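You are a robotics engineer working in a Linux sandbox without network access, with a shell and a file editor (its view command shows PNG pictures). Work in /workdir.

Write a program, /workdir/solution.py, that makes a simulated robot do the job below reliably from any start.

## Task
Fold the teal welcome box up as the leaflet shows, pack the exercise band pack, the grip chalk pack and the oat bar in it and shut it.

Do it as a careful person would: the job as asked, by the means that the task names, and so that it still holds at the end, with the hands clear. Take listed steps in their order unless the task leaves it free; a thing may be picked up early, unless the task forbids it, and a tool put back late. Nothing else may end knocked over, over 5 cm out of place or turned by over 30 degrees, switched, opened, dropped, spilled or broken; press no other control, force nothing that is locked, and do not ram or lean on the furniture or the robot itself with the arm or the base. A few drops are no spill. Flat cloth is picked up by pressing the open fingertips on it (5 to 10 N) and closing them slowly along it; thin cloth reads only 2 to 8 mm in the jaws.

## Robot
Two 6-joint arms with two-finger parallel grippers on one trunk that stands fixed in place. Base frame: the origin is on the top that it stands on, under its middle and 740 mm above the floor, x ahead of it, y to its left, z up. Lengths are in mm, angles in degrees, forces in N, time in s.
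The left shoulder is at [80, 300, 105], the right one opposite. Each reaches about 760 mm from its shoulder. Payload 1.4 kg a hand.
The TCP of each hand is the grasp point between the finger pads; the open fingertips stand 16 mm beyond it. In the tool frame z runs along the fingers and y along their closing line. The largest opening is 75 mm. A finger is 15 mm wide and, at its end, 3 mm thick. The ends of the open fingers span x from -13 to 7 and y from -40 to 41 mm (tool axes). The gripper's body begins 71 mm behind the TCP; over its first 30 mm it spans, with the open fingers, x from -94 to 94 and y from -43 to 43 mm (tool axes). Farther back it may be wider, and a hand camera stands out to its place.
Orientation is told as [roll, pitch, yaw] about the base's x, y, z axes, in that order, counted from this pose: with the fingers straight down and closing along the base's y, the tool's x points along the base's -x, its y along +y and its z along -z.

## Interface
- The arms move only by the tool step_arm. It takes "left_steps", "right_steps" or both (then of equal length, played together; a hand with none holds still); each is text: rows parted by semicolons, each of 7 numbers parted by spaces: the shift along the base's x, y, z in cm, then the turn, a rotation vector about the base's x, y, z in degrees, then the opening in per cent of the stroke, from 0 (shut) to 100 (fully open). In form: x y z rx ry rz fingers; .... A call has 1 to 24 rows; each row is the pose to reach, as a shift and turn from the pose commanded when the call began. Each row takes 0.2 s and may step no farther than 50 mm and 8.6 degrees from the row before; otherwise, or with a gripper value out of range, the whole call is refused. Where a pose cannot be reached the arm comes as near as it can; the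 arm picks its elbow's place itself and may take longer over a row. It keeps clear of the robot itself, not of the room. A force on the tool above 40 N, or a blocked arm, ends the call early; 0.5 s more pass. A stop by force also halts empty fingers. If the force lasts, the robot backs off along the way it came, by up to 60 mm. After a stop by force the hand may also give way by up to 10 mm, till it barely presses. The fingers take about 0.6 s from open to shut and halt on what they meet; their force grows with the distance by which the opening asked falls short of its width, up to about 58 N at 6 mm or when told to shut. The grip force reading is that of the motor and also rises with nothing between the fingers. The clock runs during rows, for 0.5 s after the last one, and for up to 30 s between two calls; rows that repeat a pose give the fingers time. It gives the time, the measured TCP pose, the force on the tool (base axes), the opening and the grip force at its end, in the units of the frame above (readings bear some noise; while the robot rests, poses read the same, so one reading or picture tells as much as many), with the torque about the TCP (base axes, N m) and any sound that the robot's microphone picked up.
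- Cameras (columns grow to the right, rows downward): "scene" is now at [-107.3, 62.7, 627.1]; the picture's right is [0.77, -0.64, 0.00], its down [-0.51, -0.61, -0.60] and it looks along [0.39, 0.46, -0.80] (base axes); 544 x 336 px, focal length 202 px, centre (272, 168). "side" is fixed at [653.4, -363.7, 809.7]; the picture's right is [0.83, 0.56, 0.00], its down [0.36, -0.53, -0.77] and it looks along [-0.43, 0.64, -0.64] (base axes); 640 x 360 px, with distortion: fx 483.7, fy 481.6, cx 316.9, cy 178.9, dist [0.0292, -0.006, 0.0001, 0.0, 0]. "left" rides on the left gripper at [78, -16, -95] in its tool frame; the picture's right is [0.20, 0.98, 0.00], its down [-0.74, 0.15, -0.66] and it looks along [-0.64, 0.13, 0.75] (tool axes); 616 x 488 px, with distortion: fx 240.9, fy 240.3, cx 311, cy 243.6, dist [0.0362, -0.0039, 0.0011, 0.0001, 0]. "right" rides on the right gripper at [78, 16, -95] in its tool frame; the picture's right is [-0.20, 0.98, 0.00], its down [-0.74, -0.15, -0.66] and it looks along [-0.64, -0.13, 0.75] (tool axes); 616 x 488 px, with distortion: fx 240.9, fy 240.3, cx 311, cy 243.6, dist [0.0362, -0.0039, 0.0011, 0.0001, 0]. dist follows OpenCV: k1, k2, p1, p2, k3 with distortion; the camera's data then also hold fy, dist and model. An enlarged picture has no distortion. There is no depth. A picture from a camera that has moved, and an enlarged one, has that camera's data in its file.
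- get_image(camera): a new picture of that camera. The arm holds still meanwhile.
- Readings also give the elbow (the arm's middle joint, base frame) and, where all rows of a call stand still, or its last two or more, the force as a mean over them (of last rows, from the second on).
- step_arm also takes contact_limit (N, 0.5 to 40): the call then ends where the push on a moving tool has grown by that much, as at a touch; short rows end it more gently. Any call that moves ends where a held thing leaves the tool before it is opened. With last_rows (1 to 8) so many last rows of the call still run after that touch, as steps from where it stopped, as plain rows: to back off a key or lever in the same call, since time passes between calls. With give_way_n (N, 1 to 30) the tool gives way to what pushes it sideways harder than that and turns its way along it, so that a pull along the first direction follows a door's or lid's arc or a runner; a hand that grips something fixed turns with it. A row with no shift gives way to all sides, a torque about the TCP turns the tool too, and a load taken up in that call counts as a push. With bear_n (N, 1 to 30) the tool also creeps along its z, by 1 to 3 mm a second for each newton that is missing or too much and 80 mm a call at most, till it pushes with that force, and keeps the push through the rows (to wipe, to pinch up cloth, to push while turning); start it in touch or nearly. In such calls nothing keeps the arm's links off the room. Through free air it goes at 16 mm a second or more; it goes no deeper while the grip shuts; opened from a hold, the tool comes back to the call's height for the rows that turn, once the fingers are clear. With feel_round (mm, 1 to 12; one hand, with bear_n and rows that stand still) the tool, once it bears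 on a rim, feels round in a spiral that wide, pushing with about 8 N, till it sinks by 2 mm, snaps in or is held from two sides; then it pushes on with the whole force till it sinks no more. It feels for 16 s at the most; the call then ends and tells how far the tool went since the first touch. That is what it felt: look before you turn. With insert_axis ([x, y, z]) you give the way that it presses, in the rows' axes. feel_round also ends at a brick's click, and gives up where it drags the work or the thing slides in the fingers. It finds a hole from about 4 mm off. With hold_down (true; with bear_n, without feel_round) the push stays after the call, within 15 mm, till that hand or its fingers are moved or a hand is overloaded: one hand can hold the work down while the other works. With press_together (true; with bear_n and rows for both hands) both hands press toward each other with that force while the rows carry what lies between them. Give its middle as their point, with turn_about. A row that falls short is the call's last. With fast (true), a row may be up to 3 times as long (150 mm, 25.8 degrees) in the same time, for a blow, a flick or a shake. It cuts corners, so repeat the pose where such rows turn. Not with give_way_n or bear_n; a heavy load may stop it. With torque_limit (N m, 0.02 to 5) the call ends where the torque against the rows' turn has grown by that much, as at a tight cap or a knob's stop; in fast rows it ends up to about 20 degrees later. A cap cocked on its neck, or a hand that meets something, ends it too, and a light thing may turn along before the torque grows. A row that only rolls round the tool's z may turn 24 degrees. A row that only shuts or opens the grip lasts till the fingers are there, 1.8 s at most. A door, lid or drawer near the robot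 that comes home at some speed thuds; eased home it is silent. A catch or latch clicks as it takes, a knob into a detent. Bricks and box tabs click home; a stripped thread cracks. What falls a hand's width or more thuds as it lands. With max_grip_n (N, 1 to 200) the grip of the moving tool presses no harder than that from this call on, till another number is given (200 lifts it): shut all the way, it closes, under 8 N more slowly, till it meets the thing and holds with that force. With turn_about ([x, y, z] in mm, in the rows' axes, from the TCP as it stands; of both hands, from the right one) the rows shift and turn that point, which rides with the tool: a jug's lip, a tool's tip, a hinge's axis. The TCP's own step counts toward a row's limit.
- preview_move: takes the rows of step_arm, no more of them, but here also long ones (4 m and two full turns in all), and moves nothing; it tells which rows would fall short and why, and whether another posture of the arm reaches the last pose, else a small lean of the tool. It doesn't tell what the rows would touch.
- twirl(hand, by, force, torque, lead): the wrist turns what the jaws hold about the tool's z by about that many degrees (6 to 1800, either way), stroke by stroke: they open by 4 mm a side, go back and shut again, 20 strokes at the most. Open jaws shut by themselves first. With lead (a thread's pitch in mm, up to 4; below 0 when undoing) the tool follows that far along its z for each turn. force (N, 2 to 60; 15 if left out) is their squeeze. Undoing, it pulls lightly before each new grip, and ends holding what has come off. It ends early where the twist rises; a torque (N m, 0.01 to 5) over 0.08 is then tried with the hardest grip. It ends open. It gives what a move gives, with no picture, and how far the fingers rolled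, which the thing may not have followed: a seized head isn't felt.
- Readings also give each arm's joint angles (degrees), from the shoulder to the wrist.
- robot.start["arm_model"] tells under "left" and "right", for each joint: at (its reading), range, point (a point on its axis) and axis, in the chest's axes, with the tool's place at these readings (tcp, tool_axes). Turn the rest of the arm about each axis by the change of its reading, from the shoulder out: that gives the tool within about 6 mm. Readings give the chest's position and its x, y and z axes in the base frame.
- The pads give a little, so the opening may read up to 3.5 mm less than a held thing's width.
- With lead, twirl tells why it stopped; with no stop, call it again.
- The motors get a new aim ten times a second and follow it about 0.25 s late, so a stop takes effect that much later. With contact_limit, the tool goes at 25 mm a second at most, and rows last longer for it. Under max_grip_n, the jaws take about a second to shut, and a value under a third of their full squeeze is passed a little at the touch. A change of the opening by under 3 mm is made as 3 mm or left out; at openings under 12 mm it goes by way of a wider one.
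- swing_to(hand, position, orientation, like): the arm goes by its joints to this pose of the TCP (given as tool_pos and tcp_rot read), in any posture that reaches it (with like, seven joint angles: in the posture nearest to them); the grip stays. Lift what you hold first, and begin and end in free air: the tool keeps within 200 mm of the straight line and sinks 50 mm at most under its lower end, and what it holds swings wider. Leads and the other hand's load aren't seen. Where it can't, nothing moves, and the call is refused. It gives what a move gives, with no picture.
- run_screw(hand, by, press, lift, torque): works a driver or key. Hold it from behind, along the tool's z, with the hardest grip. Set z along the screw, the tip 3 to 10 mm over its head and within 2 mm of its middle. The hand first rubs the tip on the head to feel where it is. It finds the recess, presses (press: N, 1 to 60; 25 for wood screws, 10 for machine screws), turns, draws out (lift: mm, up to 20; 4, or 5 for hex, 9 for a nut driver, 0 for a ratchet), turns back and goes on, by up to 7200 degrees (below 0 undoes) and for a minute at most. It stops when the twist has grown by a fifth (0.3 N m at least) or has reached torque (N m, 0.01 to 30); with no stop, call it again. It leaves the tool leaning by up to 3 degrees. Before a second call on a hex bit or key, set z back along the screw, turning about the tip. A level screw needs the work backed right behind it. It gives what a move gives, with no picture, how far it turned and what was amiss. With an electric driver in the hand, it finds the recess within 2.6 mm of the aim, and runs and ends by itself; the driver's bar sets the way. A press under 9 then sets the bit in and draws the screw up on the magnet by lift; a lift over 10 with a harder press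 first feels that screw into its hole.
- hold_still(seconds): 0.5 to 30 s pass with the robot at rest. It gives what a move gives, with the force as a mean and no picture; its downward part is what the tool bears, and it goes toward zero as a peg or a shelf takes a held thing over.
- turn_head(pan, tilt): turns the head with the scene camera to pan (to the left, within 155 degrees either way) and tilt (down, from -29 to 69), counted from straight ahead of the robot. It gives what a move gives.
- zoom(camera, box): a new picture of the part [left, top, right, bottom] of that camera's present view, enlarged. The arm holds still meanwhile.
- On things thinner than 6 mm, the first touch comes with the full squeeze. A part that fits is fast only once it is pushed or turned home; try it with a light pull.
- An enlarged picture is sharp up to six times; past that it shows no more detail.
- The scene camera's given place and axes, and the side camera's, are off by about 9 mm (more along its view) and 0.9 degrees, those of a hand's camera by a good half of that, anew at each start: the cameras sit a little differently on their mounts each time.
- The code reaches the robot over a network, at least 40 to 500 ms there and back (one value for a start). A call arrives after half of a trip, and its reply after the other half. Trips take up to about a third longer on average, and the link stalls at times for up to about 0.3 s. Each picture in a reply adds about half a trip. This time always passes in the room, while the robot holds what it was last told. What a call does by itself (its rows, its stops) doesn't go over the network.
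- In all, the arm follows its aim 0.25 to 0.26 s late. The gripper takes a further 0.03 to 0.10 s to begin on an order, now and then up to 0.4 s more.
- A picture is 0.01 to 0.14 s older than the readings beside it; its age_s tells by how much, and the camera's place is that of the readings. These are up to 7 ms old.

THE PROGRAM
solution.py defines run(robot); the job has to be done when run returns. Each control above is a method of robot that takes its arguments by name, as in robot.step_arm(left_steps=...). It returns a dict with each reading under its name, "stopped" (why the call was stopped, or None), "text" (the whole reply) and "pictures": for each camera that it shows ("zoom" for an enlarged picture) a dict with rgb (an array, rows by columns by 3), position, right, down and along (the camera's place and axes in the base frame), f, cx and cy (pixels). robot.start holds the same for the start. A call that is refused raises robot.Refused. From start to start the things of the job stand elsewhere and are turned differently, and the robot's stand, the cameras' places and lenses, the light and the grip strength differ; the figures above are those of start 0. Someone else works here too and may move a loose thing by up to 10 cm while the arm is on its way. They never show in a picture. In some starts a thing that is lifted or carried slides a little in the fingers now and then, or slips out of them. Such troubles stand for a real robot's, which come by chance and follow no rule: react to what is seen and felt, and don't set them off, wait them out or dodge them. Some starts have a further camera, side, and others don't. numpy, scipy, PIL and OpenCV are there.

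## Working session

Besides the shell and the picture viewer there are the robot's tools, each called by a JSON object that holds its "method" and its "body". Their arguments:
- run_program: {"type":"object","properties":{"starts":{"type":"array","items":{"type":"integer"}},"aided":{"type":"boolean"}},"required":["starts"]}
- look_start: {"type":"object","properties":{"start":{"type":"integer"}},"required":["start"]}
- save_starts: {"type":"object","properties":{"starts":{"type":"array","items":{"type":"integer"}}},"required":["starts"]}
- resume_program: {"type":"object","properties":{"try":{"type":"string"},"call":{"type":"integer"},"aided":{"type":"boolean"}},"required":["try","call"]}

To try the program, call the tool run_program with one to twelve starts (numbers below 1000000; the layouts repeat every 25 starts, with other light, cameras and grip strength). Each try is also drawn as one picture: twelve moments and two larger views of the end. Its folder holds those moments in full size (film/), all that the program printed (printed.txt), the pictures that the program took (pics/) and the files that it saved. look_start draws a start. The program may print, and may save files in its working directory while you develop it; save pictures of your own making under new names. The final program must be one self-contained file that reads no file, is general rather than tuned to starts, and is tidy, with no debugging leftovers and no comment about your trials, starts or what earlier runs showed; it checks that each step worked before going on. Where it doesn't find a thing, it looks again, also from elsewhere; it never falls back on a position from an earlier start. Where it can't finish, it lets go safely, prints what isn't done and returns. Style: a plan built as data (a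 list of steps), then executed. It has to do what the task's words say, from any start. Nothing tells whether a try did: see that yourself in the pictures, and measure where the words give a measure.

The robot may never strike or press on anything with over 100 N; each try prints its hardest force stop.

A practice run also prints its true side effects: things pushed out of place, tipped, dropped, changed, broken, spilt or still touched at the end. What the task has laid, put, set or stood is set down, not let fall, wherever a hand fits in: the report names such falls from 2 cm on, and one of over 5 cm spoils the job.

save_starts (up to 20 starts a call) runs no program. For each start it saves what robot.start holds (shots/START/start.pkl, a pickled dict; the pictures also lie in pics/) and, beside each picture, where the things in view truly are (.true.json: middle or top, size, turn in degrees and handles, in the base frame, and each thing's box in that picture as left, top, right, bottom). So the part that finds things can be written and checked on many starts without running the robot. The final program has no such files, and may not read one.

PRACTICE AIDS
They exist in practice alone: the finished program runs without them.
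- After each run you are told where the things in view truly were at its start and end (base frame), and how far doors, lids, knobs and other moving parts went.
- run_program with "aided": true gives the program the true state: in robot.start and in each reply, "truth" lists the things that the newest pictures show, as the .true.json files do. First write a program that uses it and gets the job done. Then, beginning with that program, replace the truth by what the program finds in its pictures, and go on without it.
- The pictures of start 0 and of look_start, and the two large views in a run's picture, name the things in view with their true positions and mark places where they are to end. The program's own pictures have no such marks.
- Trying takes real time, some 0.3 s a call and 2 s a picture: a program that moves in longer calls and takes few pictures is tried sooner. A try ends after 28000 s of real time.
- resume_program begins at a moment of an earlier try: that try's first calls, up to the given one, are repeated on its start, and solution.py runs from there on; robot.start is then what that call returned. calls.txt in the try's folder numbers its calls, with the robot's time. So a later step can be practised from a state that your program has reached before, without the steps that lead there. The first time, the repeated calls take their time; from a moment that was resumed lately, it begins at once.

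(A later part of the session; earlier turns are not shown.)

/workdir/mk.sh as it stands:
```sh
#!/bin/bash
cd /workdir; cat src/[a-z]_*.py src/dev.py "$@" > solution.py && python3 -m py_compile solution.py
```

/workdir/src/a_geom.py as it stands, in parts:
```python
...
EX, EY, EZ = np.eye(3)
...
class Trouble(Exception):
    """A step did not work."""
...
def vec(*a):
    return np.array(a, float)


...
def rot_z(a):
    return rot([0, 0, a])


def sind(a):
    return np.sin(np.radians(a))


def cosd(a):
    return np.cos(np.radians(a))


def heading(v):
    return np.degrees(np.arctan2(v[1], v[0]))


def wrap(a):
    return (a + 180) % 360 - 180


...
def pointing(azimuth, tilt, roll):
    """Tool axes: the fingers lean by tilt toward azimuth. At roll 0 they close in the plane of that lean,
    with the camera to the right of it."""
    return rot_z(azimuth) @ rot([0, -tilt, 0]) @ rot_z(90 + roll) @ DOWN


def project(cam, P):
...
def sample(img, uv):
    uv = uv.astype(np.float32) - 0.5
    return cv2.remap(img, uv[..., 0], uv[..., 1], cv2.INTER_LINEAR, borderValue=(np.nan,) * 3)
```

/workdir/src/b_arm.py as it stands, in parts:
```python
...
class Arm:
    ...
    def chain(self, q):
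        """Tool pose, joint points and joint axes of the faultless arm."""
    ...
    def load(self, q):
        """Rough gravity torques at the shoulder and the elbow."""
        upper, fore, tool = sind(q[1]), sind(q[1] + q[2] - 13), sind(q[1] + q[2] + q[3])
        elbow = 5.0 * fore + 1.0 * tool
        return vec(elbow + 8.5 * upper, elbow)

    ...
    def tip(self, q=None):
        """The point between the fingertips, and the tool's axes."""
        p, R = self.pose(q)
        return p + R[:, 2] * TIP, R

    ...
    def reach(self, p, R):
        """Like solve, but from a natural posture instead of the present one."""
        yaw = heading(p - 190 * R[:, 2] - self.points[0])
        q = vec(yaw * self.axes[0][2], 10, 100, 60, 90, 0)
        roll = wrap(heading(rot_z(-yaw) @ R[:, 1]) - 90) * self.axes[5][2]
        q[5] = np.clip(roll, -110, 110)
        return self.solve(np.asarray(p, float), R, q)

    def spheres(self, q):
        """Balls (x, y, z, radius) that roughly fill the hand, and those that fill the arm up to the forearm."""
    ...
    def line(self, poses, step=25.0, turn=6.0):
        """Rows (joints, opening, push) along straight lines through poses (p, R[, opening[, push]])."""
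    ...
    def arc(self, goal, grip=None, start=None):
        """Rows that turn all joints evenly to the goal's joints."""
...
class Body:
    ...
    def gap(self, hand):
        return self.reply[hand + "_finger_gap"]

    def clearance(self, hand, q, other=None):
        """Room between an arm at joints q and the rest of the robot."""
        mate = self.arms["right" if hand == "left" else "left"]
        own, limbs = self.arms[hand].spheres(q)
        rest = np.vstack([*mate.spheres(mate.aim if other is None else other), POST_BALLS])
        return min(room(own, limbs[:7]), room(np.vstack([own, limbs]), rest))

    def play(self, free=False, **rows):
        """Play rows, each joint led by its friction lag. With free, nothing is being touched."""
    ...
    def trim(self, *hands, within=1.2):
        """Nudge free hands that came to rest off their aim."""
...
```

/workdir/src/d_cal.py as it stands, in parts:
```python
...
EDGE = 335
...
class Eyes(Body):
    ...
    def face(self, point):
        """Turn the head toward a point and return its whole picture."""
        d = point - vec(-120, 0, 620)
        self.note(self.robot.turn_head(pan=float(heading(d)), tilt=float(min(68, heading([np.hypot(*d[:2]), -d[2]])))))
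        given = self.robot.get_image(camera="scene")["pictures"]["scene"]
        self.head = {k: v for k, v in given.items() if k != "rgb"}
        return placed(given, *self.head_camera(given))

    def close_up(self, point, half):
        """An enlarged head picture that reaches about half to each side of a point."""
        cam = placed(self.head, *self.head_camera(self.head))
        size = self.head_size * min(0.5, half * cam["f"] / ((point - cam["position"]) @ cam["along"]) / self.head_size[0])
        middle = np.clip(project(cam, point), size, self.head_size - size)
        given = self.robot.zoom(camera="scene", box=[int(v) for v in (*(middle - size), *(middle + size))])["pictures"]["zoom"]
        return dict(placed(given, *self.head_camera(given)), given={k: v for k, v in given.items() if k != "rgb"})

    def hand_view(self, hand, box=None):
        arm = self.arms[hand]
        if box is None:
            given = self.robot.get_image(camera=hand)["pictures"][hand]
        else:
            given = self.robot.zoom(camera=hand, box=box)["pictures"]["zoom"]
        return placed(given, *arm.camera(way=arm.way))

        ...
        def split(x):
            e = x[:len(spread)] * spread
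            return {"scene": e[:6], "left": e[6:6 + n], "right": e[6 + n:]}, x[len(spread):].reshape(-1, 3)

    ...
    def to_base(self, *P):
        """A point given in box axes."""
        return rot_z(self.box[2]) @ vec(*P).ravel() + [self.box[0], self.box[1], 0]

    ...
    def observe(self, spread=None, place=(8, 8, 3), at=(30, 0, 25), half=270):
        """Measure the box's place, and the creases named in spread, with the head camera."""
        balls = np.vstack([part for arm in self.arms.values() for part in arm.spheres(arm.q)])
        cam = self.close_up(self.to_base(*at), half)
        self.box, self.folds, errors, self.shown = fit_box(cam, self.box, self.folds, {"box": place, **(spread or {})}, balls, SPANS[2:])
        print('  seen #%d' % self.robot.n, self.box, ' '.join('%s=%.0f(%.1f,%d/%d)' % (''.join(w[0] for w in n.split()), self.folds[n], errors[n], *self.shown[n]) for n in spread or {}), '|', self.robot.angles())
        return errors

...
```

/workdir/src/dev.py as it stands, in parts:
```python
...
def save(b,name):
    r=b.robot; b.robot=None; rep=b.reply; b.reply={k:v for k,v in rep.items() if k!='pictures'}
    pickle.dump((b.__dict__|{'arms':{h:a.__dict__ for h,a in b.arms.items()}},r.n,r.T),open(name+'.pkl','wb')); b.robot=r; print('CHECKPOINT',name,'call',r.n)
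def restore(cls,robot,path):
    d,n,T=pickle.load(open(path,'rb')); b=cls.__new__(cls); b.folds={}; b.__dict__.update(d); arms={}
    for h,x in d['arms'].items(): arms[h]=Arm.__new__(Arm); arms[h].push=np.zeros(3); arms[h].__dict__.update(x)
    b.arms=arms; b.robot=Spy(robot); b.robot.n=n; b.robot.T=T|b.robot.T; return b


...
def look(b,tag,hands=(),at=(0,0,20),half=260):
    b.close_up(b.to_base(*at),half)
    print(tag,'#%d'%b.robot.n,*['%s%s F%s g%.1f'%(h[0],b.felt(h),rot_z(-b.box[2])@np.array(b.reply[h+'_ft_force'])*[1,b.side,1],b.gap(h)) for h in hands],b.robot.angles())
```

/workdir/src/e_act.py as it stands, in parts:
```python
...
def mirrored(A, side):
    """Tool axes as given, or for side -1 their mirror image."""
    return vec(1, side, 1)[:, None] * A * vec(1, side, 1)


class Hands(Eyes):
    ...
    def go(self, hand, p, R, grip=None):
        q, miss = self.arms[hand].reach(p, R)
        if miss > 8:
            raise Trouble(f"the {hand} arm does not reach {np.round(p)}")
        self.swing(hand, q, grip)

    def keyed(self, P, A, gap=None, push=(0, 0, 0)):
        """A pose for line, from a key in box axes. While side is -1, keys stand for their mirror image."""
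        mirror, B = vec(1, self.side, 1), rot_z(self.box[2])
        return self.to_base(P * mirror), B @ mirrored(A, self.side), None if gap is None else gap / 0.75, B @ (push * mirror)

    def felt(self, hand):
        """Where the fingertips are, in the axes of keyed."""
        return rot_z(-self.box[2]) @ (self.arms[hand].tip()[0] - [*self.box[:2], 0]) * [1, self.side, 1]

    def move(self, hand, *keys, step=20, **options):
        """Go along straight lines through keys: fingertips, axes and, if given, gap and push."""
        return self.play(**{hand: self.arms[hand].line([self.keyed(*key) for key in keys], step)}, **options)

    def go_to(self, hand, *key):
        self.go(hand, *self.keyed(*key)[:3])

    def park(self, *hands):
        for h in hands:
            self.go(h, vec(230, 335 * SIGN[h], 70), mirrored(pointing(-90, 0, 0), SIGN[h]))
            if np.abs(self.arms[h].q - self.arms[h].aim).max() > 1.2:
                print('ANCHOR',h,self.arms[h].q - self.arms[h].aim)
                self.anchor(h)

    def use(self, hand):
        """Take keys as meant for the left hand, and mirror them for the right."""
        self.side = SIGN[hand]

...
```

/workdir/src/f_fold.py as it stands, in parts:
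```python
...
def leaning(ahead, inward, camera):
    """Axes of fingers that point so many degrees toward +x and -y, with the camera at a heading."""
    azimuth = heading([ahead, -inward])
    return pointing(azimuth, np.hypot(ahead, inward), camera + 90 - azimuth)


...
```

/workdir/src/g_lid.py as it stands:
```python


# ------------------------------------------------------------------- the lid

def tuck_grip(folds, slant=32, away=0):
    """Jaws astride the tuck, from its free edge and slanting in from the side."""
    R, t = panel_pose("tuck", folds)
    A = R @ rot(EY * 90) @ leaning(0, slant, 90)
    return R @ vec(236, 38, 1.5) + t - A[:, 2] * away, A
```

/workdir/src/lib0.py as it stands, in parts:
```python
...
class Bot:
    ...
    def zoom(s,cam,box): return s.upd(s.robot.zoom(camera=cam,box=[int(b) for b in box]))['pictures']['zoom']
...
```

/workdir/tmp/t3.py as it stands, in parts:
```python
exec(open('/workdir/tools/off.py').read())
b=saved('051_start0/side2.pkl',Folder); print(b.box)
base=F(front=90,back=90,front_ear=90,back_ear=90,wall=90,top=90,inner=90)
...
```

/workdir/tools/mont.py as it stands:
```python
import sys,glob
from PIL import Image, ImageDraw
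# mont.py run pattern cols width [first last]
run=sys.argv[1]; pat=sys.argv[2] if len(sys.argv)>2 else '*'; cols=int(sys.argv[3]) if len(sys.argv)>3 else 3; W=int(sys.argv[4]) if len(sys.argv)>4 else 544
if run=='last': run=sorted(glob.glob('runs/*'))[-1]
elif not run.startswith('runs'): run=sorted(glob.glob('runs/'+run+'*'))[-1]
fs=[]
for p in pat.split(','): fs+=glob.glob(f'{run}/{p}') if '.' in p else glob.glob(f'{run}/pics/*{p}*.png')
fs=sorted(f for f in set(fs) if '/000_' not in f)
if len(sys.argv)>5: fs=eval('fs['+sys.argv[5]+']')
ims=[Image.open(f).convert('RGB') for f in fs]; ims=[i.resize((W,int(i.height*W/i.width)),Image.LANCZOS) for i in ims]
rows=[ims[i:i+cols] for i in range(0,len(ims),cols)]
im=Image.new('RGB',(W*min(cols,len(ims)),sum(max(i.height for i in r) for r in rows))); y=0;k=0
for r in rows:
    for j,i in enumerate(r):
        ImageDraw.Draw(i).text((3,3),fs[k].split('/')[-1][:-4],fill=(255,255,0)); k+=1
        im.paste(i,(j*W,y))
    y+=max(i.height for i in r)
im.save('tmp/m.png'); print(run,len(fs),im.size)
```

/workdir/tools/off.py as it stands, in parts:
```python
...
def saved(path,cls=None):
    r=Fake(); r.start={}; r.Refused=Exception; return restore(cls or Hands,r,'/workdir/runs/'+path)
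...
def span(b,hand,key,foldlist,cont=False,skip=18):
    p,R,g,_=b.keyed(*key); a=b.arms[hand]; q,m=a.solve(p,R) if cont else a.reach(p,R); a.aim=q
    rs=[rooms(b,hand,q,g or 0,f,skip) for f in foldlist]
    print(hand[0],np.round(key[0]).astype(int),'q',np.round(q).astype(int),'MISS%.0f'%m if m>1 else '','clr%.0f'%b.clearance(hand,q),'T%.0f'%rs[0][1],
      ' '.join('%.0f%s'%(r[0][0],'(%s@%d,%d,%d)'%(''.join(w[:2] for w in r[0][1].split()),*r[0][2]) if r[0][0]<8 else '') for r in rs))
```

View /workdir/tmp/m.png

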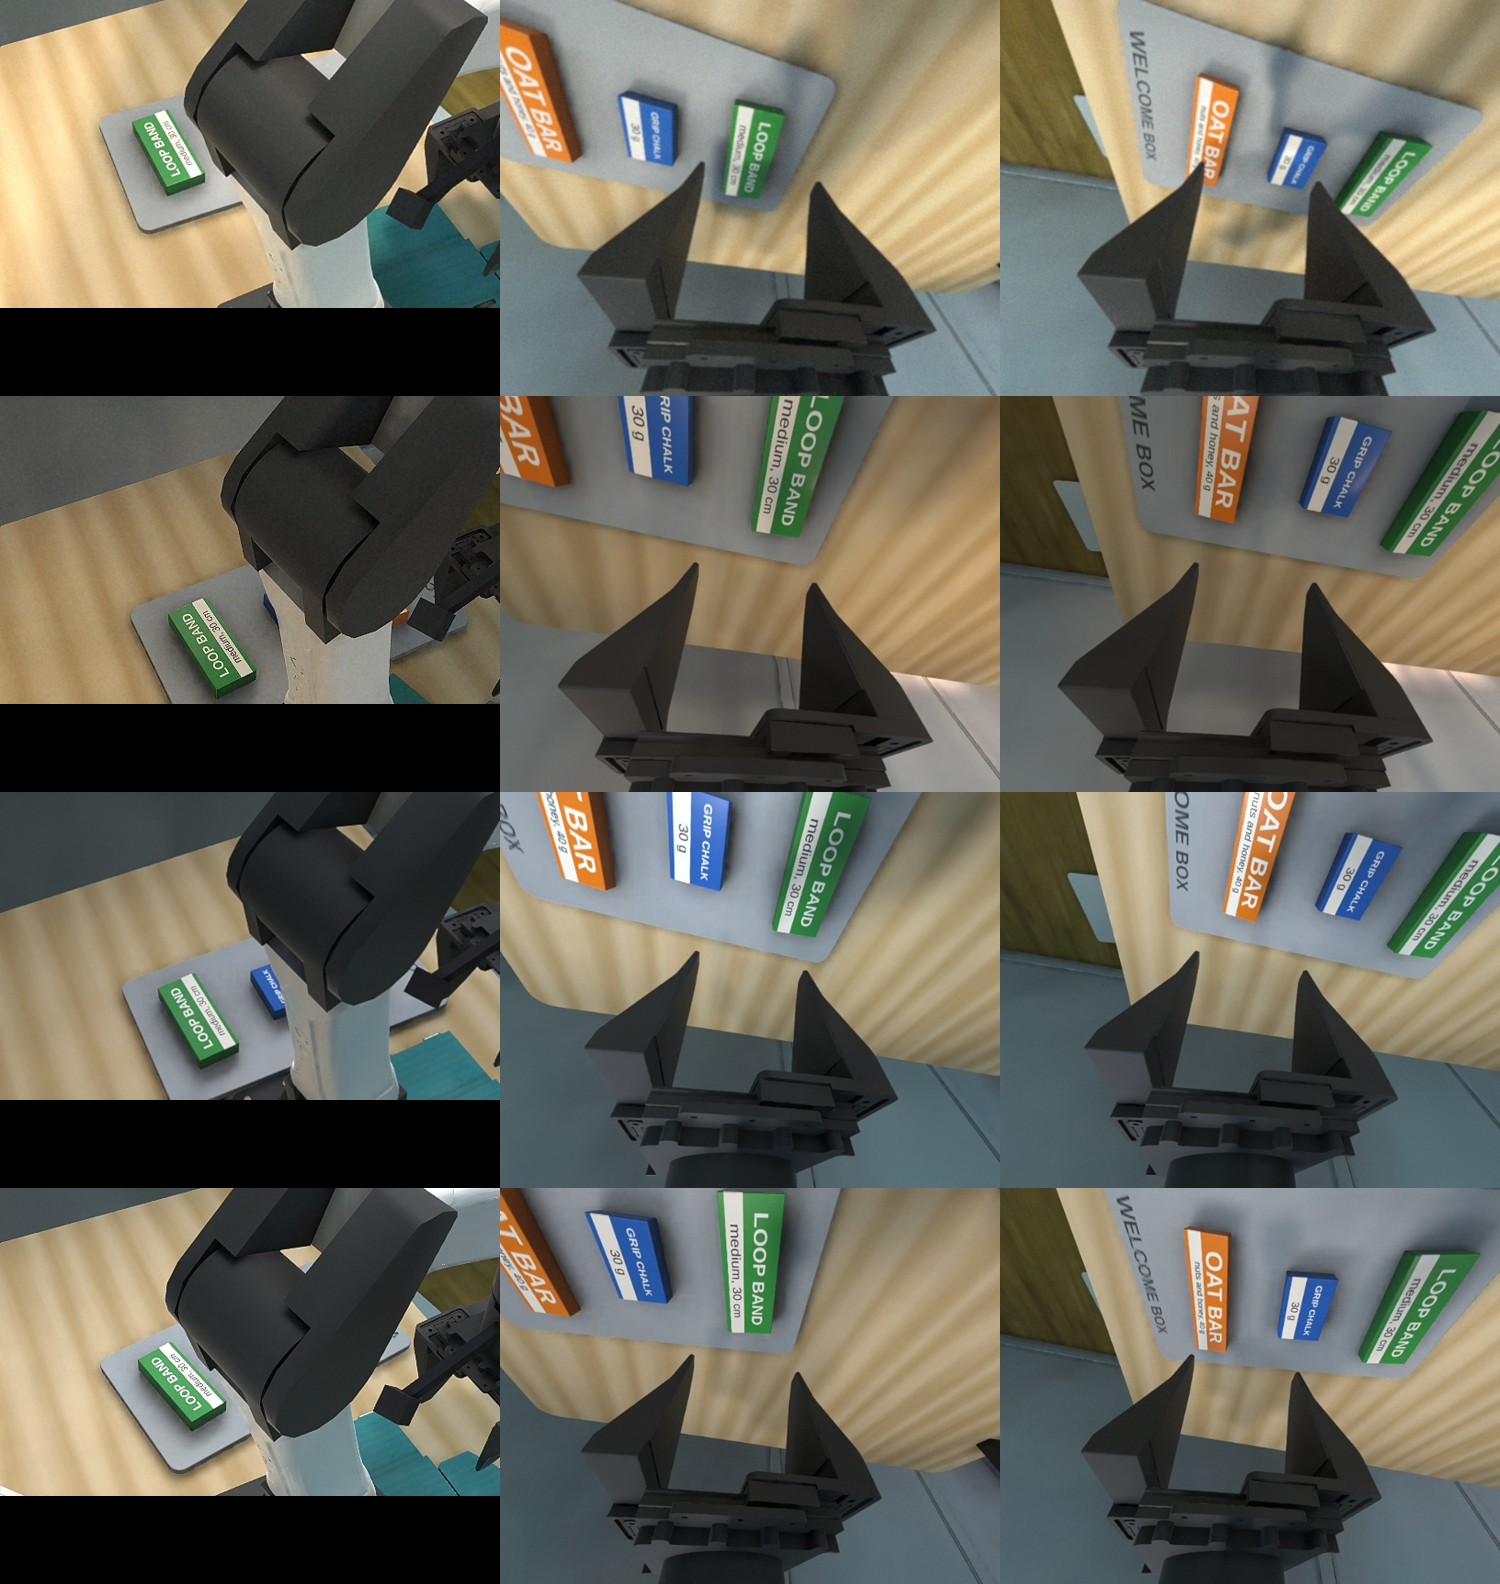

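```bash
cd /workdir; cat > src/g_pack.py <<'E'


# ------------------------------------------------------------------- packing

# Each pack's size, and the hue of its wrapper with the spread allowed.
PACKS = {"exercise band pack": (vec(95, 42, 17), 122, 32),
         "grip chalk pack": (vec(55, 40, 17), 220, 17),
         "oat bar": (vec(100, 32, 16), 21, 11)}
CORNERS = np.array([(x, y, z) for x in (-0.5, 0.5) for y in (-0.5, 0.5) for z in (0, 1)])
AROUND = np.array([(cosd(a), sind(a)) for a in range(0, 360, 10)])


def find_pack(cam, name, foot):
    """Fit a pack that stands at height foot to the patch of its colour. Returns (x, y, yaw) and the misfit in mm, or None."""
    size, hue, spread = PACKS[name]
    eye, level = cam["position"], foot + size[2]
    low = np.maximum(eye[:2] - 450, [-250, -400])
    X, Y = np.meshgrid(np.arange(low[0], EDGE + 20), np.arange(low[1], eye[1] + 450), indexing="ij")
    view = np.nan_to_num(sample(cam["rgb"].astype(np.float32) / 255, project(cam, np.dstack([X, Y, X * 0 + level]))))
    h, s, v = cv2.split(cv2.cvtColor(cv2.GaussianBlur(view, (0, 0), 0.8), cv2.COLOR_RGB2HSV))
    mask = cv2.morphologyEx(((np.abs(wrap(h - hue)) < spread) & (s > 0.5) & (v > 0.1)).astype(np.uint8), cv2.MORPH_OPEN, np.ones((2, 2)))
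    count, labels = cv2.connectedComponents(cv2.dilate(mask, np.ones((17, 17))))
    best = None
    for k in np.nonzero(np.bincount((labels * mask).ravel(), minlength=count)[1:] > 300)[0] + 1:
        patch = np.argwhere((labels == k) & (mask > 0)).astype(np.float32)
        seen = ((cv2.convexHull(patch)[:, 0] + low - 0.5) @ AROUND.T).max(0)

        def miss(x):
            rays = (CORNERS * size) @ rot_z(x[2]).T + [x[0], x[1], foot] - eye
            return ((eye + rays * (level - eye[2]) / rays[:, 2:])[:, :2] @ AROUND.T).max(0) - seen - x[3]

        for yaw in (0, 60, 120):
            fit = least_squares(lambda x: np.r_[miss(x), 3 * x[3]], [*(patch.mean(0) + low), yaw, 0], loss="soft_l1")
            misfit = np.sqrt(np.mean(fit.fun ** 2))
            if best is None or misfit < best[1]:
                best = fit.x[:3], misfit
    return best
E
cat > tmp/t1.py <<'E'
exec(open('/workdir/tools/off.py').read())
import time
for s in (0,1,7,10):
    T={t['name']:t for t in json.load(open(f'/workdir/shots/{s}/pics/000_scene.true.json')).get('things')} if 0 else None
    for f in sorted(glob.glob(f'/workdir/runs/052_start{s}/pics/*left.png'))[1:]:
        c=json.load(open(f[:-4]+'.json')); c={k:(np.array(v) if isinstance(v,list) else v) for k,v in c.items()}; c['rgb']=np.array(Image.open(f).convert('RGB'))
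        t=time.time()
        print(s,[ (r[0].round(),round(r[1],1)) if (r:=find_pack(c,n,8)) else None for n in PACKS], round(time.time()-t,2))
        hsv=cv2.cvtColor(c['rgb'].astype(np.float32)/255,cv2.COLOR_RGB2HSV).reshape(-1,3)
        m=(hsv[:,1]>.5)&(hsv[:,2]>.1); print('    ',{int(k*6):int(v) for k,v in enumerate(np.bincount((hsv[m,0]/6).astype(int))) if v>150})
E
python3 tmp/t1.py
```

```text
0 [(array([ 45., 558.,  89.]), np.float64(5.0)), (array([144., 551.,  91.]), np.float64(3.6)), (array([226., 545.,  85.]), np.float64(3.9))] 0.51
     {18: 2548, 24: 4582, 120: 531, 126: 1034, 132: 532, 210: 1302, 216: 1463}
0 [(array([ 30., 565.,  83.]), np.float64(7.8)), (array([138., 555.,  86.]), np.float64(1.0)), (array([225., 547.,  84.]), np.float64(1.7))] 0.5
     {18: 408, 24: 2412, 42: 13330, 48: 4806, 126: 1646, 132: 673, 210: 420, 216: 1560}
1 [(array([ 32., 486.,  85.]), np.float64(4.6)), (array([129., 482.,  88.]), np.float64(3.1)), (array([217., 505.,  64.]), np.float64(12.3))] 0.48
     {18: 2692, 24: 2918, 120: 2541, 126: 406, 216: 4806}
1 [(array([ 39., 482., -83.]), np.float64(4.3)), (array([130., 479.,  90.]), np.float64(0.7)), (array([218., 490.,  83.]), np.float64(5.6))] 0.43
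     {18: 2590, 24: 2368, 42: 13509, 48: 4387, 120: 3831, 126: 2447, 132: 466, 216: 4021}
7 [(array([ 19., 485.,  93.]), np.float64(1.9)), (array([105., 482.,  88.]), np.float64(1.9)), (array([183., 498.,  85.]), np.float64(11.5))] 0.5
     {18: 1569, 24: 3512, 132: 5213, 138: 1042, 216: 4762}
7 [(array([ 27., 490.,  96.]), np.float64(4.5)), (array([115., 485.,  88.]), np.float64(1.4)), (array([195., 489.,  82.]), np.float64(5.8))] 0.43
     {24: 3812, 48: 4890, 54: 1373, 126: 433, 132: 5513, 138: 257, 216: 4339}
10 [(array([ 61., 500.,  97.]), np.float64(5.6)), (array([151., 508.,  98.]), np.float64(2.0)), (array([219., 524.,  94.]), np.float64(8.8))] 0.47
     {18: 3018, 24: 3214, 126: 4659, 216: 5130}
10 [(array([ 51., 508.,  98.]), np.float64(1.0)), (array([145., 517.,  95.]), np.float64(1.3)), (array([226., 523., -84.]), np.float64(3.6))] 0.45
     {18: 343, 24: 3396, 42: 427, 48: 12003, 54: 261, 126: 3757, 132: 1523, 216: 3021}
```

```bash
cd /workdir; cat > tmp/t2.py <<'E'
exec(open('/workdir/tools/off.py').read())
b=saved('051_start0/side2.pkl',Folder); L=b.arms['left']
print(b.folds)
for s in range(25):
    T={}
    for f in glob.glob(f'/workdir/shots/{s}/pics/*.true.json'):
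        d=json.load(open(f)); 
        for t in d['things']: T[t['name']]=t
    out=[]
    for n in PACKS:
        if n not in T: out.append('none'); continue
        t=T[n]; p=vec(*t['centre'][:2],10); cam=t['yaw']+180
        r=[]
        for z in (10,50,100):
            p[2]=z; A=leaning(0,0,cam); q,m=L.reach(p-A[:,0]*(15 if z>60 else 0),A); r.append('%d%s'%(b.clearance('left',q),'!%d'%m if m>1 else ''))
        out.append('%s y%d q3 %d q6 %d c %s'%(p[:2].astype(int),t['yaw'],q[2],q[5],'/'.join(r)))
    print(s,' | '.join(out))
b.use('left')
for z in (6,23,40,85):
    for lean in (0,):
        span(b,'left',(vec(-2,0,z),leaning(0,lean,90),50),[b.folds])
for k in [(0,80,85),(-10,150,85),(-20,190,50)]: span(b,'left',(vec(*k),leaning(0,0,90),42),[b.folds])
E
python3 tmp/t2.py
```

```text
{'front': np.float64(88.48666418675397), 'back': np.float64(90.68905648104182), 'lid': np.float64(-1.2072040982589525), 'tuck': np.float64(0.8649115695783092), 'left back ear': np.float64(93.5563179410193), 'left front ear': np.float64(94.73870436526484), 'right back ear': np.float64(95.0), 'right front ear': np.float64(94.1404433519659), 'left wall': 90, 'left top': 85, 'left inner': 95, 'right wall': 90, 'right top': 85, 'right inner': 95}
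0 [ 54 572] y91 q3 94 q6 2 c 71/66/69 | [143 567] y87 q3 91 q6 14 c 85/81/79 | [228 563] y84 q3 82 q6 24 c 119/111/101
1 [ 50 468] y94 q3 117 q6 4 c -13/-2/19 | [140 469] y91 q3 113 q6 23 c 30/37/51 | [225 469] y87 q3 103 q6 36 c 90/92/95
2 [ 53 546] y121 q3 102 q6 26 c 73/74/79 | [133 587] y117 q3 90 q6 37 c 127/124/117 | [209 626] y114 q3 70 q6 44 c 170/159/137
3 [ 30 503] y116 q3 110 q6 16 c 26/33/46 | [113 537] y112 q3 103 q6 30 c 81/82/86 | [192 569] y109 q3 89 q6 40 c 137/133/125
4 [ 58 532] y112 q3 105 q6 19 c 53/55/63 | [143 560] y108 q3 95 q6 32 c 106/102/102 | [224 586] y105 q3 79 q6 40 c 153/146/130
5 [ 10 559] y103 q3 96 q6 4 c 63/60/65 | [ 99 573] y99 q3 93 q6 16 c 83/80/80 | [183 587] y96 q3 83 q6 26 c 121/113/104
6 [ 33 522] y105 q3 106 q6 9 c 33/37/48 | [121 539] y101 q3 101 q6 23 c 71/71/76 | [205 555] y98 q3 89 q6 33 c 122/118/111
7 [ 30 480] y93 q3 114 q6 -1 c -3/5/24 | [120 479] y89 q3 112 q6 16 c 19/26/41 | [205 478] y86 q3 104 q6 30 c 76/78/83
8 [ 52 501] y110 q3 111 q6 16 c 25/32/45 | [138 526] y106 q3 103 q6 31 c 80/81/86 | [220 549] y103 q3 90 q6 40 c 137/133/125
9 [ 21 606] y76 q3 84 q6 -15 c 101/94/87 | [106 578] y72 q3 90 q6 -4 c 79/75/73 | [187 552] y69 q3 89 q6 7 c 83/78/75
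10 [ 49 518] y102 q3 107 q6 10 c 30/35/46 | [138 531] y99 q3 101 q6 25 c 73/73/78 | [222 543] y95 q3 89 q6 34 c 124/119/113
11 [ 48 537] y117 q3 104 q6 22 c 59/61/68 | [131 573] y114 q3 93 q6 34 c 115/112/109 | [209 606] y110 q3 76 q6 41 c 159/150/132
12 [ 18 498] y106 q3 111 q6 6 c 13/20/35 | [105 517] y103 q3 107 q6 22 c 51/55/63 | [188 536] y99 q3 96 q6 33 c 107/104/104
13 [ 52 560] y99 q3 97 q6 8 c 63/61/66 | [142 568] y95 q3 92 q6 20 c 92/89/86 | [226 575] y92 q3 80 q6 30 c 132/123/111
14 [ 61 606] y81 q3 84 q6 -5 c 93/86/79 | [149 586] y78 q3 85 q6 6 c 92/85/79 | [232 568] y74 q3 78 q6 16 c 112/103/90
15 [ 26 548] y102 q3 100 q6 5 c 53/52/59 | [115 560] y98 q3 96 q6 18 c 80/77/79 | [199 572] y95 q3 85 q6 29 c 121/115/106
16 [ 57 518] y107 q3 107 q6 15 c 36/41/52 | [145 538] y103 q3 100 q6 29 c 87/86/89 | [227 557] y100 q3 86 q6 38 c 139/133/124
17 [ 29 498] y79 q3 111 q6 -12 c 18/26/39 | [116 475] y76 q3 113 q6 6 c 3/12/30 | [198 454] y72 q3 108 q6 21 c 43/48/58
18 [ 44 579] y88 q3 92 q6 -1 c 75/71/71 | [133 569] y84 q3 91 q6 10 c 80/77/75 | [218 560] y81 q3 84 q6 20 c 109/102/94
19 [ 10 587] y85 q3 89 q6 -10 c 85/81/77 | [ 99 573] y81 q3 92 q6 1 c 74/70/71 | [183 560] y78 q3 88 q6 13 c 90/85/81
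20 [ 36 607] y81 q3 84 q6 -9 c 96/88/81 | [123 588] y78 q3 86 q6 2 c 87/81/76 | [206 569] y74 q3 82 q6 12 c 102/93/85
21 [ 37 510] y103 q3 109 q6 8 c 22/28/41 | [126 525] y99 q3 103 q6 23 c 62/64/71 | [210 538] y96 q3 92 q6 34 c 116/113/109
22 [ 18 621] y74 q3 80 q6 -17 c 113/103/92 | [103 591] y71 q3 87 q6 -6 c 87/82/77 | [183 563] y67 q3 87 q6 4 c 86/81/76
23 [ 46 562] y98 q3 96 q6 6 c 64/61/66 | [136 569] y95 q3 92 q6 19 c 90/87/85 | [221 575] y91 q3 80 q6 28 c 129/120/108
24 [  8 506] y107 q3 109 q6 4 c 20/26/40 | [ 96 527] y103 q3 105 q6 20 c 53/56/64 | [178 546] y100 q3 95 q6 32 c 107/103/103
l [-2  0  6] q [ 57  35  82  65  90 -36]  clr150 T28 -21(AR@0,0,0)
l [-2  0 23] q [ 57  34  80  69  90 -36]  clr152 T45 -20(AR@0,0,0)
l [-2  0 40] q [ 57  33  77  72  90 -36]  clr145 T62 -13(AR@0,0,0)
l [-2  0 85] q [ 57  33  67  82  90 -36]  clr125 T107 3(li@7,52,-68)
l [ 0 80 85] q [ 49  18  89  75  90 -43]  clr138 T107 5(lewi@7,48,-68)
l [-10 150  85] q [ 41   6 104  72  90 -51]  clr137 T107 15
l [-20 190  50] q [ 36   1 118  64  90 -56]  clr132 T72 16
```

```bash
cd /workdir; cat > tmp/t3.py <<'E'
exec(open('/workdir/tools/off.py').read())
b=saved('051_start0/side2.pkl',Folder); L=b.arms['left']; b.use('left')
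q,m=L.reach(*b.keyed(vec(-2,0,6),leaning(0,0,90))[:2]); own,limbs=L.spheres(q)
print((np.vstack([own[-2:],limbs[-4:]])[:,:3]-[*b.box[:2],0])@rot_z(b.box[2]))
p,R,P,A=L.chain(q); print((P-[*b.box[:2],0])@rot_z(b.box[2]))
E
python3 tmp/t3.py; cat > exp/e22.py <<'E'
def run(robot):
    b=restore(Folder,robot,'/workdir/runs/051_start0/side2.pkl'); b.use('left')
    b.go_to('left',vec(-30,0,95),leaning(0,0,90),50)
    b.face(b.to_base(-30,0,200)); b.close_up(b.to_base(-30,0,200),260)
    b.robot.get_image(camera='side'); b.robot.zoom(camera='side',box=[150,0,470,200]); b.hand_view('right')
    b.go_to('right',vec(-30,-260,150),mirrored(pointing(-90,62,90),-1)); b.hand_view('right')
    b.go_to('right',vec(-30,-260,220),mirrored(pointing(-90,62,-90),-1)); b.hand_view('right')
E
./mk.sh exp/e22.py
```

```text
[[  13.3  -41.4  264. ]
 [  46.6  -87.2  187.8]
 [-101.8  117.8  310.4]
 [ -73.    78.   298.8]
 [ -44.2   38.2  287.2]
 [ -15.4   -1.6  275.6]]
[[-230.4  295.6   64.1]
 [-218.7  279.3  105. ]
 [-130.5  157.5  322. ]
 [  13.3  -41.4  264. ]
 [  34.9  -71.   188.6]
 [  10.8  -38.   154.8]]
```

{"method": "resume_program", "body": {"try": "runs/051_start0", "call": 385, "aided": true}}

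```text
start 0: the program crashed; ended at 599 s after 7 calls; force stops 0; side effects: none; picture: runs/053_start0/film.png
truly, at the start (base frame, mm): teal welcome box middle [217.0, 220.0, 2.0], turned 87.0 degrees; exercise band pack middle [54.0, 572.0, 17.0], turned 91.0 degrees; teal welcome box inside top [213.0, 220.0, 3.0], turned 87.0 degrees; grip chalk pack middle [143.0, 567.0, 17.0], turned 87.0 degrees; oat bar middle [228.0, 563.0, 16.0], turned 84.0 degrees; teal welcome box right front ear middle [304.0, 323.0, 2.0], turned to -0.0 degrees (shut 90.0, open 0.0); teal welcome box front wall middle [299.0, 215.0, 2.0], turned to 0.0 degrees (shut 90.0, open 0.0); teal welcome box right outer wall middle [223.0, 337.0, 2.0], turned to -0.0 degrees (shut 90.0, open 0.0); teal welcome box right wall top middle [225.0, 369.0, 2.0], turned to 0.0 degrees (shut 90.0, open 0.0); teal welcome box right inner wall middle [227.0, 401.0, 2.0], turned to 0.0 degrees (shut 90.0, open 0.0); teal welcome box left front ear middle [292.0, 106.0, 2.0], turned to -0.0 degrees (shut 90.0, open 0.0); teal welcome box right back ear middle [141.0, 333.0, 2.0], turned to 0.0 degrees (shut 90.0, open 0.0); teal welcome box left outer wall middle [210.0, 102.0, 2.0], turned to -0.0 degrees (shut 90.0, open 0.0); teal welcome box back wall middle [133.0, 225.0, 2.0], turned to -0.0 degrees (shut 90.0, open 0.0); teal welcome box left wall top middle [208.0, 70.0, 2.0], turned to 0.0 degrees (shut 90.0, open 0.0); teal welcome box left inner wall middle [206.0, 38.0, 2.0], turned to 0.0 degrees (shut 90.0, open 0.0)
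truly, at the end (base frame, mm): teal welcome box middle [279.0, -4.0, 2.0], turned -92.0 degrees; exercise band pack middle [54.0, 572.0, 17.0], turned 91.0 degrees; grip chalk pack middle [143.0, 567.0, 17.0], turned 87.0 degrees; oat bar middle [228.0, 563.0, 16.0], turned 84.0 degrees; teal welcome box lid middle [334.0, -6.0, 112.0], turned to 0.5 degrees (shut 90.0, open 0.0); teal welcome box front wall middle [225.0, -1.0, 30.0], turned to 89.3 degrees (shut 90.0, open 0.0); teal welcome box right wall top middle [276.0, -89.0, 60.0], turned to 87.2 degrees (shut 90.0, open 0.0); teal welcome box left wall top middle [282.0, 82.0, 60.0], turned to 87.7 degrees (shut 90.0, open 0.0); teal welcome box tuck flap middle [334.0, -6.0, 190.0], turned to 1.0 degrees (shut 90.0, open 0.0); teal welcome box back wall middle [334.0, -6.0, 31.0], turned to 89.3 degrees (shut 90.0, open 0.0); teal welcome box right outer wall middle [276.0, -92.0, 31.0], turned to 89.5 degrees (shut 90.0, open 0.0); teal welcome box left inner wall middle [282.0, 78.0, 31.0], turned to 91.6 degrees (shut 90.0, open 0.0); teal welcome box right lid wing middle [330.0, -104.0, 113.0], turned to -0.1 degrees (shut 90.0, open 0.0); teal welcome box left outer wall middle [283.0, 85.0, 31.0], turned to 89.5 degrees (shut 90.0, open 0.0); teal welcome box left lid wing middle [338.0, 92.0, 113.0], turned to 0.0 degrees (shut 90.0, open 0.0)
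truly, parts that move: teal welcome box right front ear turns from 90 (shut) to 0 (open) degrees: -0 at the start, -0 to 92.6 on the way, 89.5 at the end; teal welcome box front wall turns from 90 (shut) to 0 (open) degrees: 0 at the start, 0 to 90 on the way, 89.3 at the end; teal welcome box right outer wall turns from 90 (shut) to 0 (open) degrees: -0 at the start, -0 to 90.5 on the way, 89.5 at the end; teal welcome box right wall top turns from 90 (shut) to 0 (open) degrees: 0 at the start, 0 to 98.3 on the way, 87.2 at the end; teal welcome box right inner wall turns from 90 (shut) to 0 (open) degrees: 0 at the start, 0 to 109 on the way, 92 at the end; teal welcome box left front ear turns from 90 (shut) to 0 (open) degrees: -0 at the start, -0 to -0 on the way, -0 at the end; teal welcome box right back ear turns from 90 (shut) to 0 (open) degrees: 0 at the start, 0 to 95.6 on the way, 89.5 at the end; teal welcome box left outer wall turns from 90 (shut) to 0 (open) degrees: -0 at the start, -0 to 89.5 on the way, 89.5 at the end
Traceback (most recent call last):
  File "solution.py", line 1378, in run
    b.go_to('right',vec(-30,-260,150),mirrored(pointing(-90,62,90),-1)); b.hand_view('right')
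    ~~~~~~~^^^^^^^^^^^^^^^^^^^^^^^^^^^^^^^^^^^^^^^^^^^^^^^^^^^^^^^^^^^^
  File "solution.py", line 927, in go_to
    self.go(hand, *self.keyed(*key)[:3])
    ~~~~~~~^^^^^^^^^^^^^^^^^^^^^^^^^^^^^
  File "solution.py", line 910, in go
    raise Trouble(f"the {hand} arm does not reach {np.round(p)}")
<run_path>.Trouble: the right arm does not reach [ 234. -264.  150.]
```

```bash
cd /workdir; ls runs/053_start0/pics | tail; python3 tools/mont.py last 'zoom,side,right' 2 700 '-4:'
```

```text
442_scene.json
442_scene.png
443_zoom.json
443_zoom.png
444_side.json
444_side.png
445_zoom.json
445_zoom.png
446_right.json
446_right.png
runs/053_start0 4 (1400, 986)
```

View /workdir/tmp/m.png

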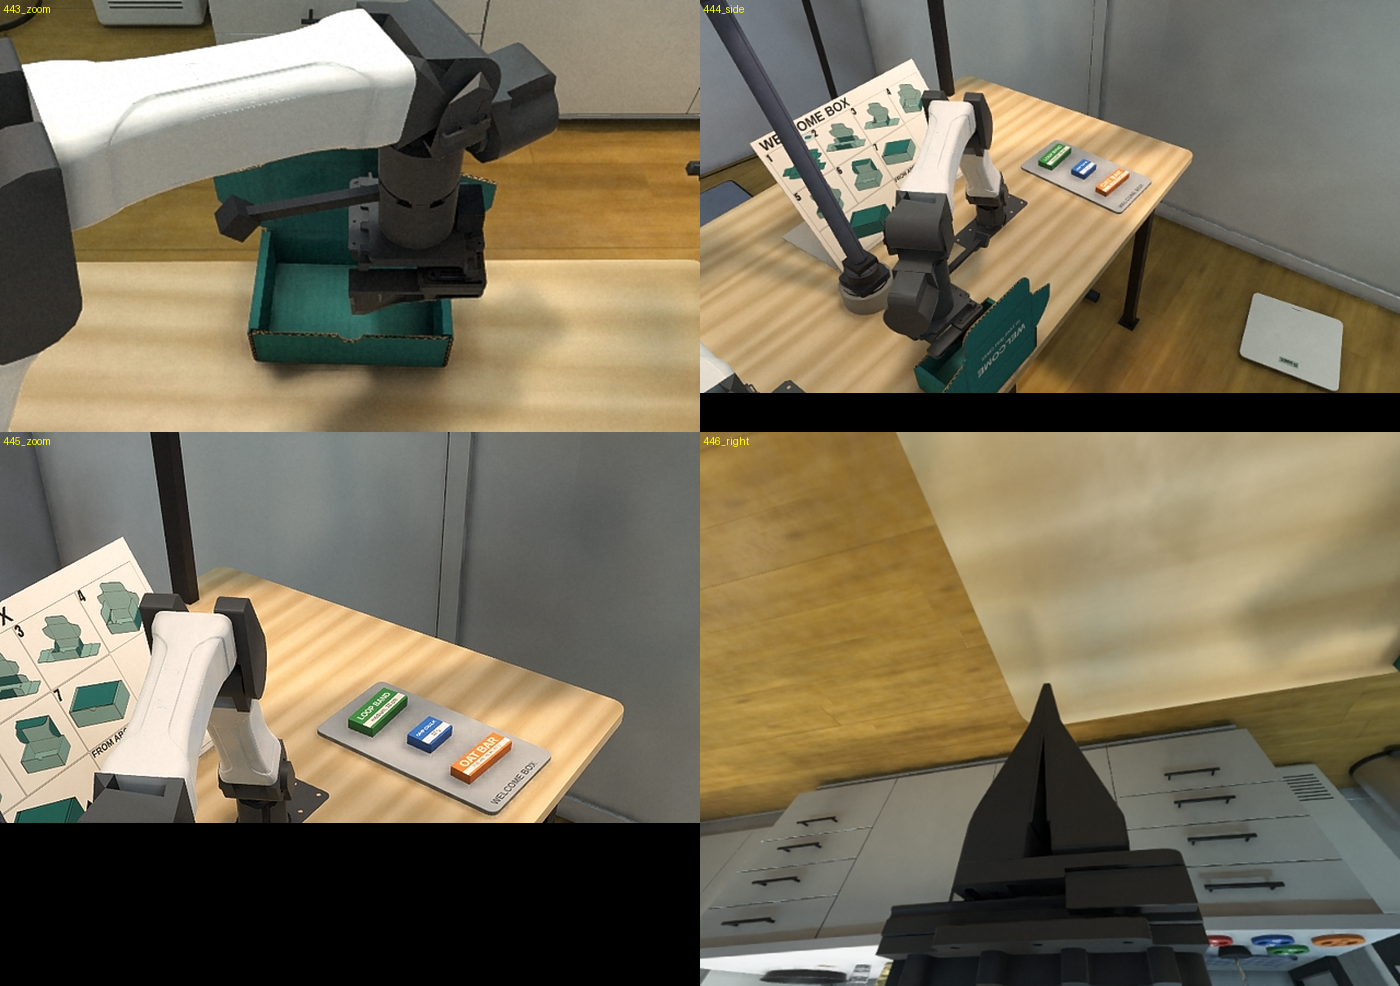

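```bash
cd /workdir; cat >> src/g_pack.py <<'E'


BOARD = 8
PACK_GRIP = 6
LOOKOUTS = [(130, 570, 170), (10, 560, 150), (230, 470, 150), (130, 680, 150), (260, 330, 150), (250, 190, 170)]


class Packer(Folder):
    """The left hand stacks the packs in the middle of the box."""

    def over(self, spot, height, beyond=0):
        """Fingertips over a pack at (x, y, yaw), with the jaws across it and the camera toward the shoulder."""
        inward = heading(self.arms["left"].points[0][:2] - spot[:2])
        A = leaning(0, 0, inward + wrap(2 * (spot[2] - inward)) / 2)
        return vec(*spot[:2], height) - beyond * A[:, 0], A

    def spot_pack(self, name):
        """Find a pack with the hand camera, and end with the open hand above it."""
        for x, y, z in LOOKOUTS:
            self.go("left", *self.over(vec(x, y, heading([x - 60, y - 300])), z), 100)
            found = find_pack(self.hand_view("left"), name, BOARD)
            for _ in range(4):
                if found is None or found[1] > 15:
                    break
                before = found[0]
                self.go("left", *self.over(before, 95, 18), 100)
                found = find_pack(self.hand_view("left"), name, BOARD)
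                print('  pack',name,found)
                if found and found[1] < 3 and np.linalg.norm(found[0][:2] - before[:2]) < 20:
                    return found[0]
        raise Trouble(f"the {name} is not to be seen")

    def holds(self, name):
        return -7 < self.gap("left") - PACKS[name][0][1] < 4

    def pick(self, name):
        """Take a pack up. Returns how far from its middle it is held, or None if it is not in the jaws."""
        arm, size, spot = self.arms["left"], PACKS[name][0], self.spot_pack(name)
        beyond = next((b for b in (0, size[0] / 10) if self.clearance("left", arm.reach(*self.over(spot, 10, b))[0]) > 8), size[0] / 4.5)
        (p, A), wide = self.over(spot, 0, beyond), min(100, (size[1] + 26) / 0.75)
        self.play(free=True, left=arm.line([(p + 40 * EZ, A, wide)]))
        self.trim("left", within=2)
        self.play(left=arm.line([(p + 16 * EZ, A), (p, A, wide, -EZ)], 8))
        p[2] = arm.tip()[0][2]
        print('  touch',p,arm.tip()[0])
        if p[2] < BOARD + 8:
            self.play(left=arm.line([(p + 3 * EZ, A, wide), (p + 3 * EZ, A, (size[1] + 12) / 0.75)]))
            self.play(left=[(arm.aim, 0, arm.push)], max_grip_n=PACK_GRIP)
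            print('  shut',self.gap('left'),self.reply['left_finger_force'])
        self.play(left=arm.line([(p + 15 * EZ, A), (p + 36 * EZ, A)], 12))
        return beyond if self.holds(name) else None

    def stow(self, name, floor):
        """Carry the held pack low over the table, and set it down in the box at height floor. Returns whether it got there."""
        self.use("left")
        arm, A, wide = self.arms["left"], leaning(5, 0, 90), PACKS[name][0][1] + 5
        way = [arm.reach(*self.keyed(vec(-25, y, z), A)[:2])[0] for y, z in ((230, 42), (175, 70))]
        stopped = self.play(left=arm.arc(way[0]) + arm.arc(way[1], start=way[0]))
        if stopped or not self.holds(name) or self.move("left", (vec(-15, 150, 80), A), (vec(-12, 30, 80), A), (vec(0, -4, 72), A)):
            return False
        self.trim("left")
        look(self,'over',['left'])
        self.move("left", (vec(3, -4, floor + 14), A), (vec(3, -4, floor + 1), A, None, -EZ), step=8)
        look(self,'down',['left'])
        there, P = self.holds(name), self.felt("left")
        self.move("left", (P + EZ, A), *[(P + EZ, A, wide)] * 3, max_grip_n=200)
        look(self,'open',['left'])
        self.move("left", (P + EZ - A[:, 2] * 20, A), (P - A[:, 2] * (92 - floor), A), step=12)
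        return there
E
mv src/g_lid.py src/h_lid.py
cat > exp/e22.py <<'E'
def items(b): return ' '.join('%s%s %s y%d t%d'%(n[:5],'' if n in b.robot.fresh else '?',np.array(t['centre']),t['yaw'],t['tilt']) for n,t in b.robot.T.items() if n in PACKS)
def run(robot):
    b=restore(Packer,robot,'/workdir/runs/051_start0/side2.pkl'); floor=3
    for n in PACKS:
        r=b.pick(n); print('picked',r,items(b))
        b.observe()
        print(b.stow(n,floor)); floor+=PACKS[n][0][2]
    b.park('left'); b.observe({'lid':3,'tuck':3}); print(items(b)); save(b,'packed')
E
./mk.sh exp/e22.py
```

```text
(no output)
```

{"method": "resume_program", "body": {"try": "runs/051_start0", "call": 385, "aided": true}}

```text
start 0: the program crashed; ended at 590 s after 0 calls; force stops 0; side effects: none; picture: runs/054_start0/film.png
truly, at the start (base frame, mm): teal welcome box middle [217.0, 220.0, 2.0], turned 87.0 degrees; exercise band pack middle [54.0, 572.0, 17.0], turned 91.0 degrees; teal welcome box inside top [213.0, 220.0, 3.0], turned 87.0 degrees; grip chalk pack middle [143.0, 567.0, 17.0], turned 87.0 degrees; oat bar middle [228.0, 563.0, 16.0], turned 84.0 degrees; teal welcome box right front ear middle [304.0, 323.0, 2.0], turned to -0.0 degrees (shut 90.0, open 0.0); teal welcome box front wall middle [299.0, 215.0, 2.0], turned to 0.0 degrees (shut 90.0, open 0.0); teal welcome box right outer wall middle [223.0, 337.0, 2.0], turned to -0.0 degrees (shut 90.0, open 0.0); teal welcome box right wall top middle [225.0, 369.0, 2.0], turned to 0.0 degrees (shut 90.0, open 0.0); teal welcome box right inner wall middle [227.0, 401.0, 2.0], turned to 0.0 degrees (shut 90.0, open 0.0); teal welcome box left front ear middle [292.0, 106.0, 2.0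], turned to -0.0 degrees (shut 90.0, open 0.0); teal welcome box right back ear middle [141.0, 333.0, 2.0], turned to 0.0 degrees (shut 90.0, open 0.0); teal welcome box left outer wall middle [210.0, 102.0, 2.0], turned to -0.0 degrees (shut 90.0, open 0.0); teal welcome box back wall middle [133.0, 225.0, 2.0], turned to -0.0 degrees (shut 90.0, open 0.0); teal welcome box left wall top middle [208.0, 70.0, 2.0], turned to 0.0 degrees (shut 90.0, open 0.0); teal welcome box left inner wall middle [206.0, 38.0, 2.0], turned to 0.0 degrees (shut 90.0, open 0.0)
truly, at the end (base frame, mm): teal welcome box middle [279.0, -4.0, 2.0], turned -92.0 degrees; exercise band pack middle [54.0, 572.0, 17.0], turned 91.0 degrees; teal welcome box inside top [283.0, -4.0, 3.0], turned -92.0 degrees; oat bar middle [228.0, 563.0, 16.0], turned 84.0 degrees; teal welcome box right lid wing middle [330.0, -104.0, 113.0], turned to -0.1 degrees (shut 90.0, open 0.0); teal welcome box right wall top middle [276.0, -89.0, 60.0], turned to 87.2 degrees (shut 90.0, open 0.0); teal welcome box right outer wall middle [276.0, -92.0, 31.0], turned to 89.5 degrees (shut 90.0, open 0.0); teal welcome box right inner wall middle [276.0, -85.0, 31.0], turned to 92.0 degrees (shut 90.0, open 0.0); welcome box board middle [148.0, 567.0, 4.0], turned 87.0 degrees; teal welcome box left wall top middle [282.0, 82.0, 60.0], turned to 87.7 degrees (shut 90.0, open 0.0); teal welcome box left outer wall middle [283.0, 85.0, 31.0], turned to 89.5 degrees (shut 90.0, open 0.0); teal welcome box left lid wing middle [338.0, 92.0, 113.0], turned to 0.0 degrees (shut 90.0, open 0.0); teal welcome box left inner wall middle [282.0, 78.0, 31.0], turned to 91.6 degrees (shut 90.0, open 0.0); teal welcome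 box front wall middle [225.0, -1.0, 30.0], turned to 89.3 degrees (shut 90.0, open 0.0); teal welcome box lid middle [334.0, -6.0, 112.0], turned to 0.5 degrees (shut 90.0, open 0.0); teal welcome box back wall middle [334.0, -6.0, 31.0], turned to 89.3 degrees (shut 90.0, open 0.0)
truly, parts that move: teal welcome box right front ear turns from 90 (shut) to 0 (open) degrees: -0 at the start, -0 to -0 on the way, -0 at the end; teal welcome box front wall turns from 90 (shut) to 0 (open) degrees: 0 at the start, 0 to 89.3 on the way, 89.3 at the end; teal welcome box right outer wall turns from 90 (shut) to 0 (open) degrees: -0 at the start, -0 to 89.5 on the way, 89.5 at the end; teal welcome box right wall top turns from 90 (shut) to 0 (open) degrees: 0 at the start, 0 to 87.2 on the way, 87.2 at the end; teal welcome box right inner wall turns from 90 (shut) to 0 (open) degrees: 0 at the start, 0 to 92 on the way, 92 at the end; teal welcome box left front ear turns from 90 (shut) to 0 (open) degrees: -0 at the start, -0 to -0 on the way, -0 at the end; teal welcome box right back ear turns from 90 (shut) to 0 (open) degrees: 0 at the start, 0 to 0 on the way, 0 at the end; teal welcome box left outer wall turns from 90 (shut) to 0 (open) degrees: -0 at the start, -0 to 89.5 on the way, 89.5 at the end
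Traceback (most recent call last):
  File "solution.py", line 1446, in run
    r=b.pick(n); print('picked',r,items(b))
  File "solution.py", line 1355, in pick
    arm, size, spot = self.arms["left"], PACKS[name][0], self.spot_pack(name)
                                                         ~~~~~~~~~~~~~~^^^^^^
  File "solution.py", line 1337, in spot_pack
    self.go("left", *self.over(vec(x, y, heading([x - 60, y - 300])), z), 100)
    ~~~~~~~^^^^^^^^^^^^^^^^^^^^^^^^^^^^^^^^^^^^^^^^^^^^^^^^^^^^^^^^^^^^^^^^^^^
  File "solution.py", line 910, in go
    raise Trouble(f"the {hand} arm does not reach {np.round(p)}")
<run_path>.Trouble: the left arm does not reach [130. 570. 170.]
```

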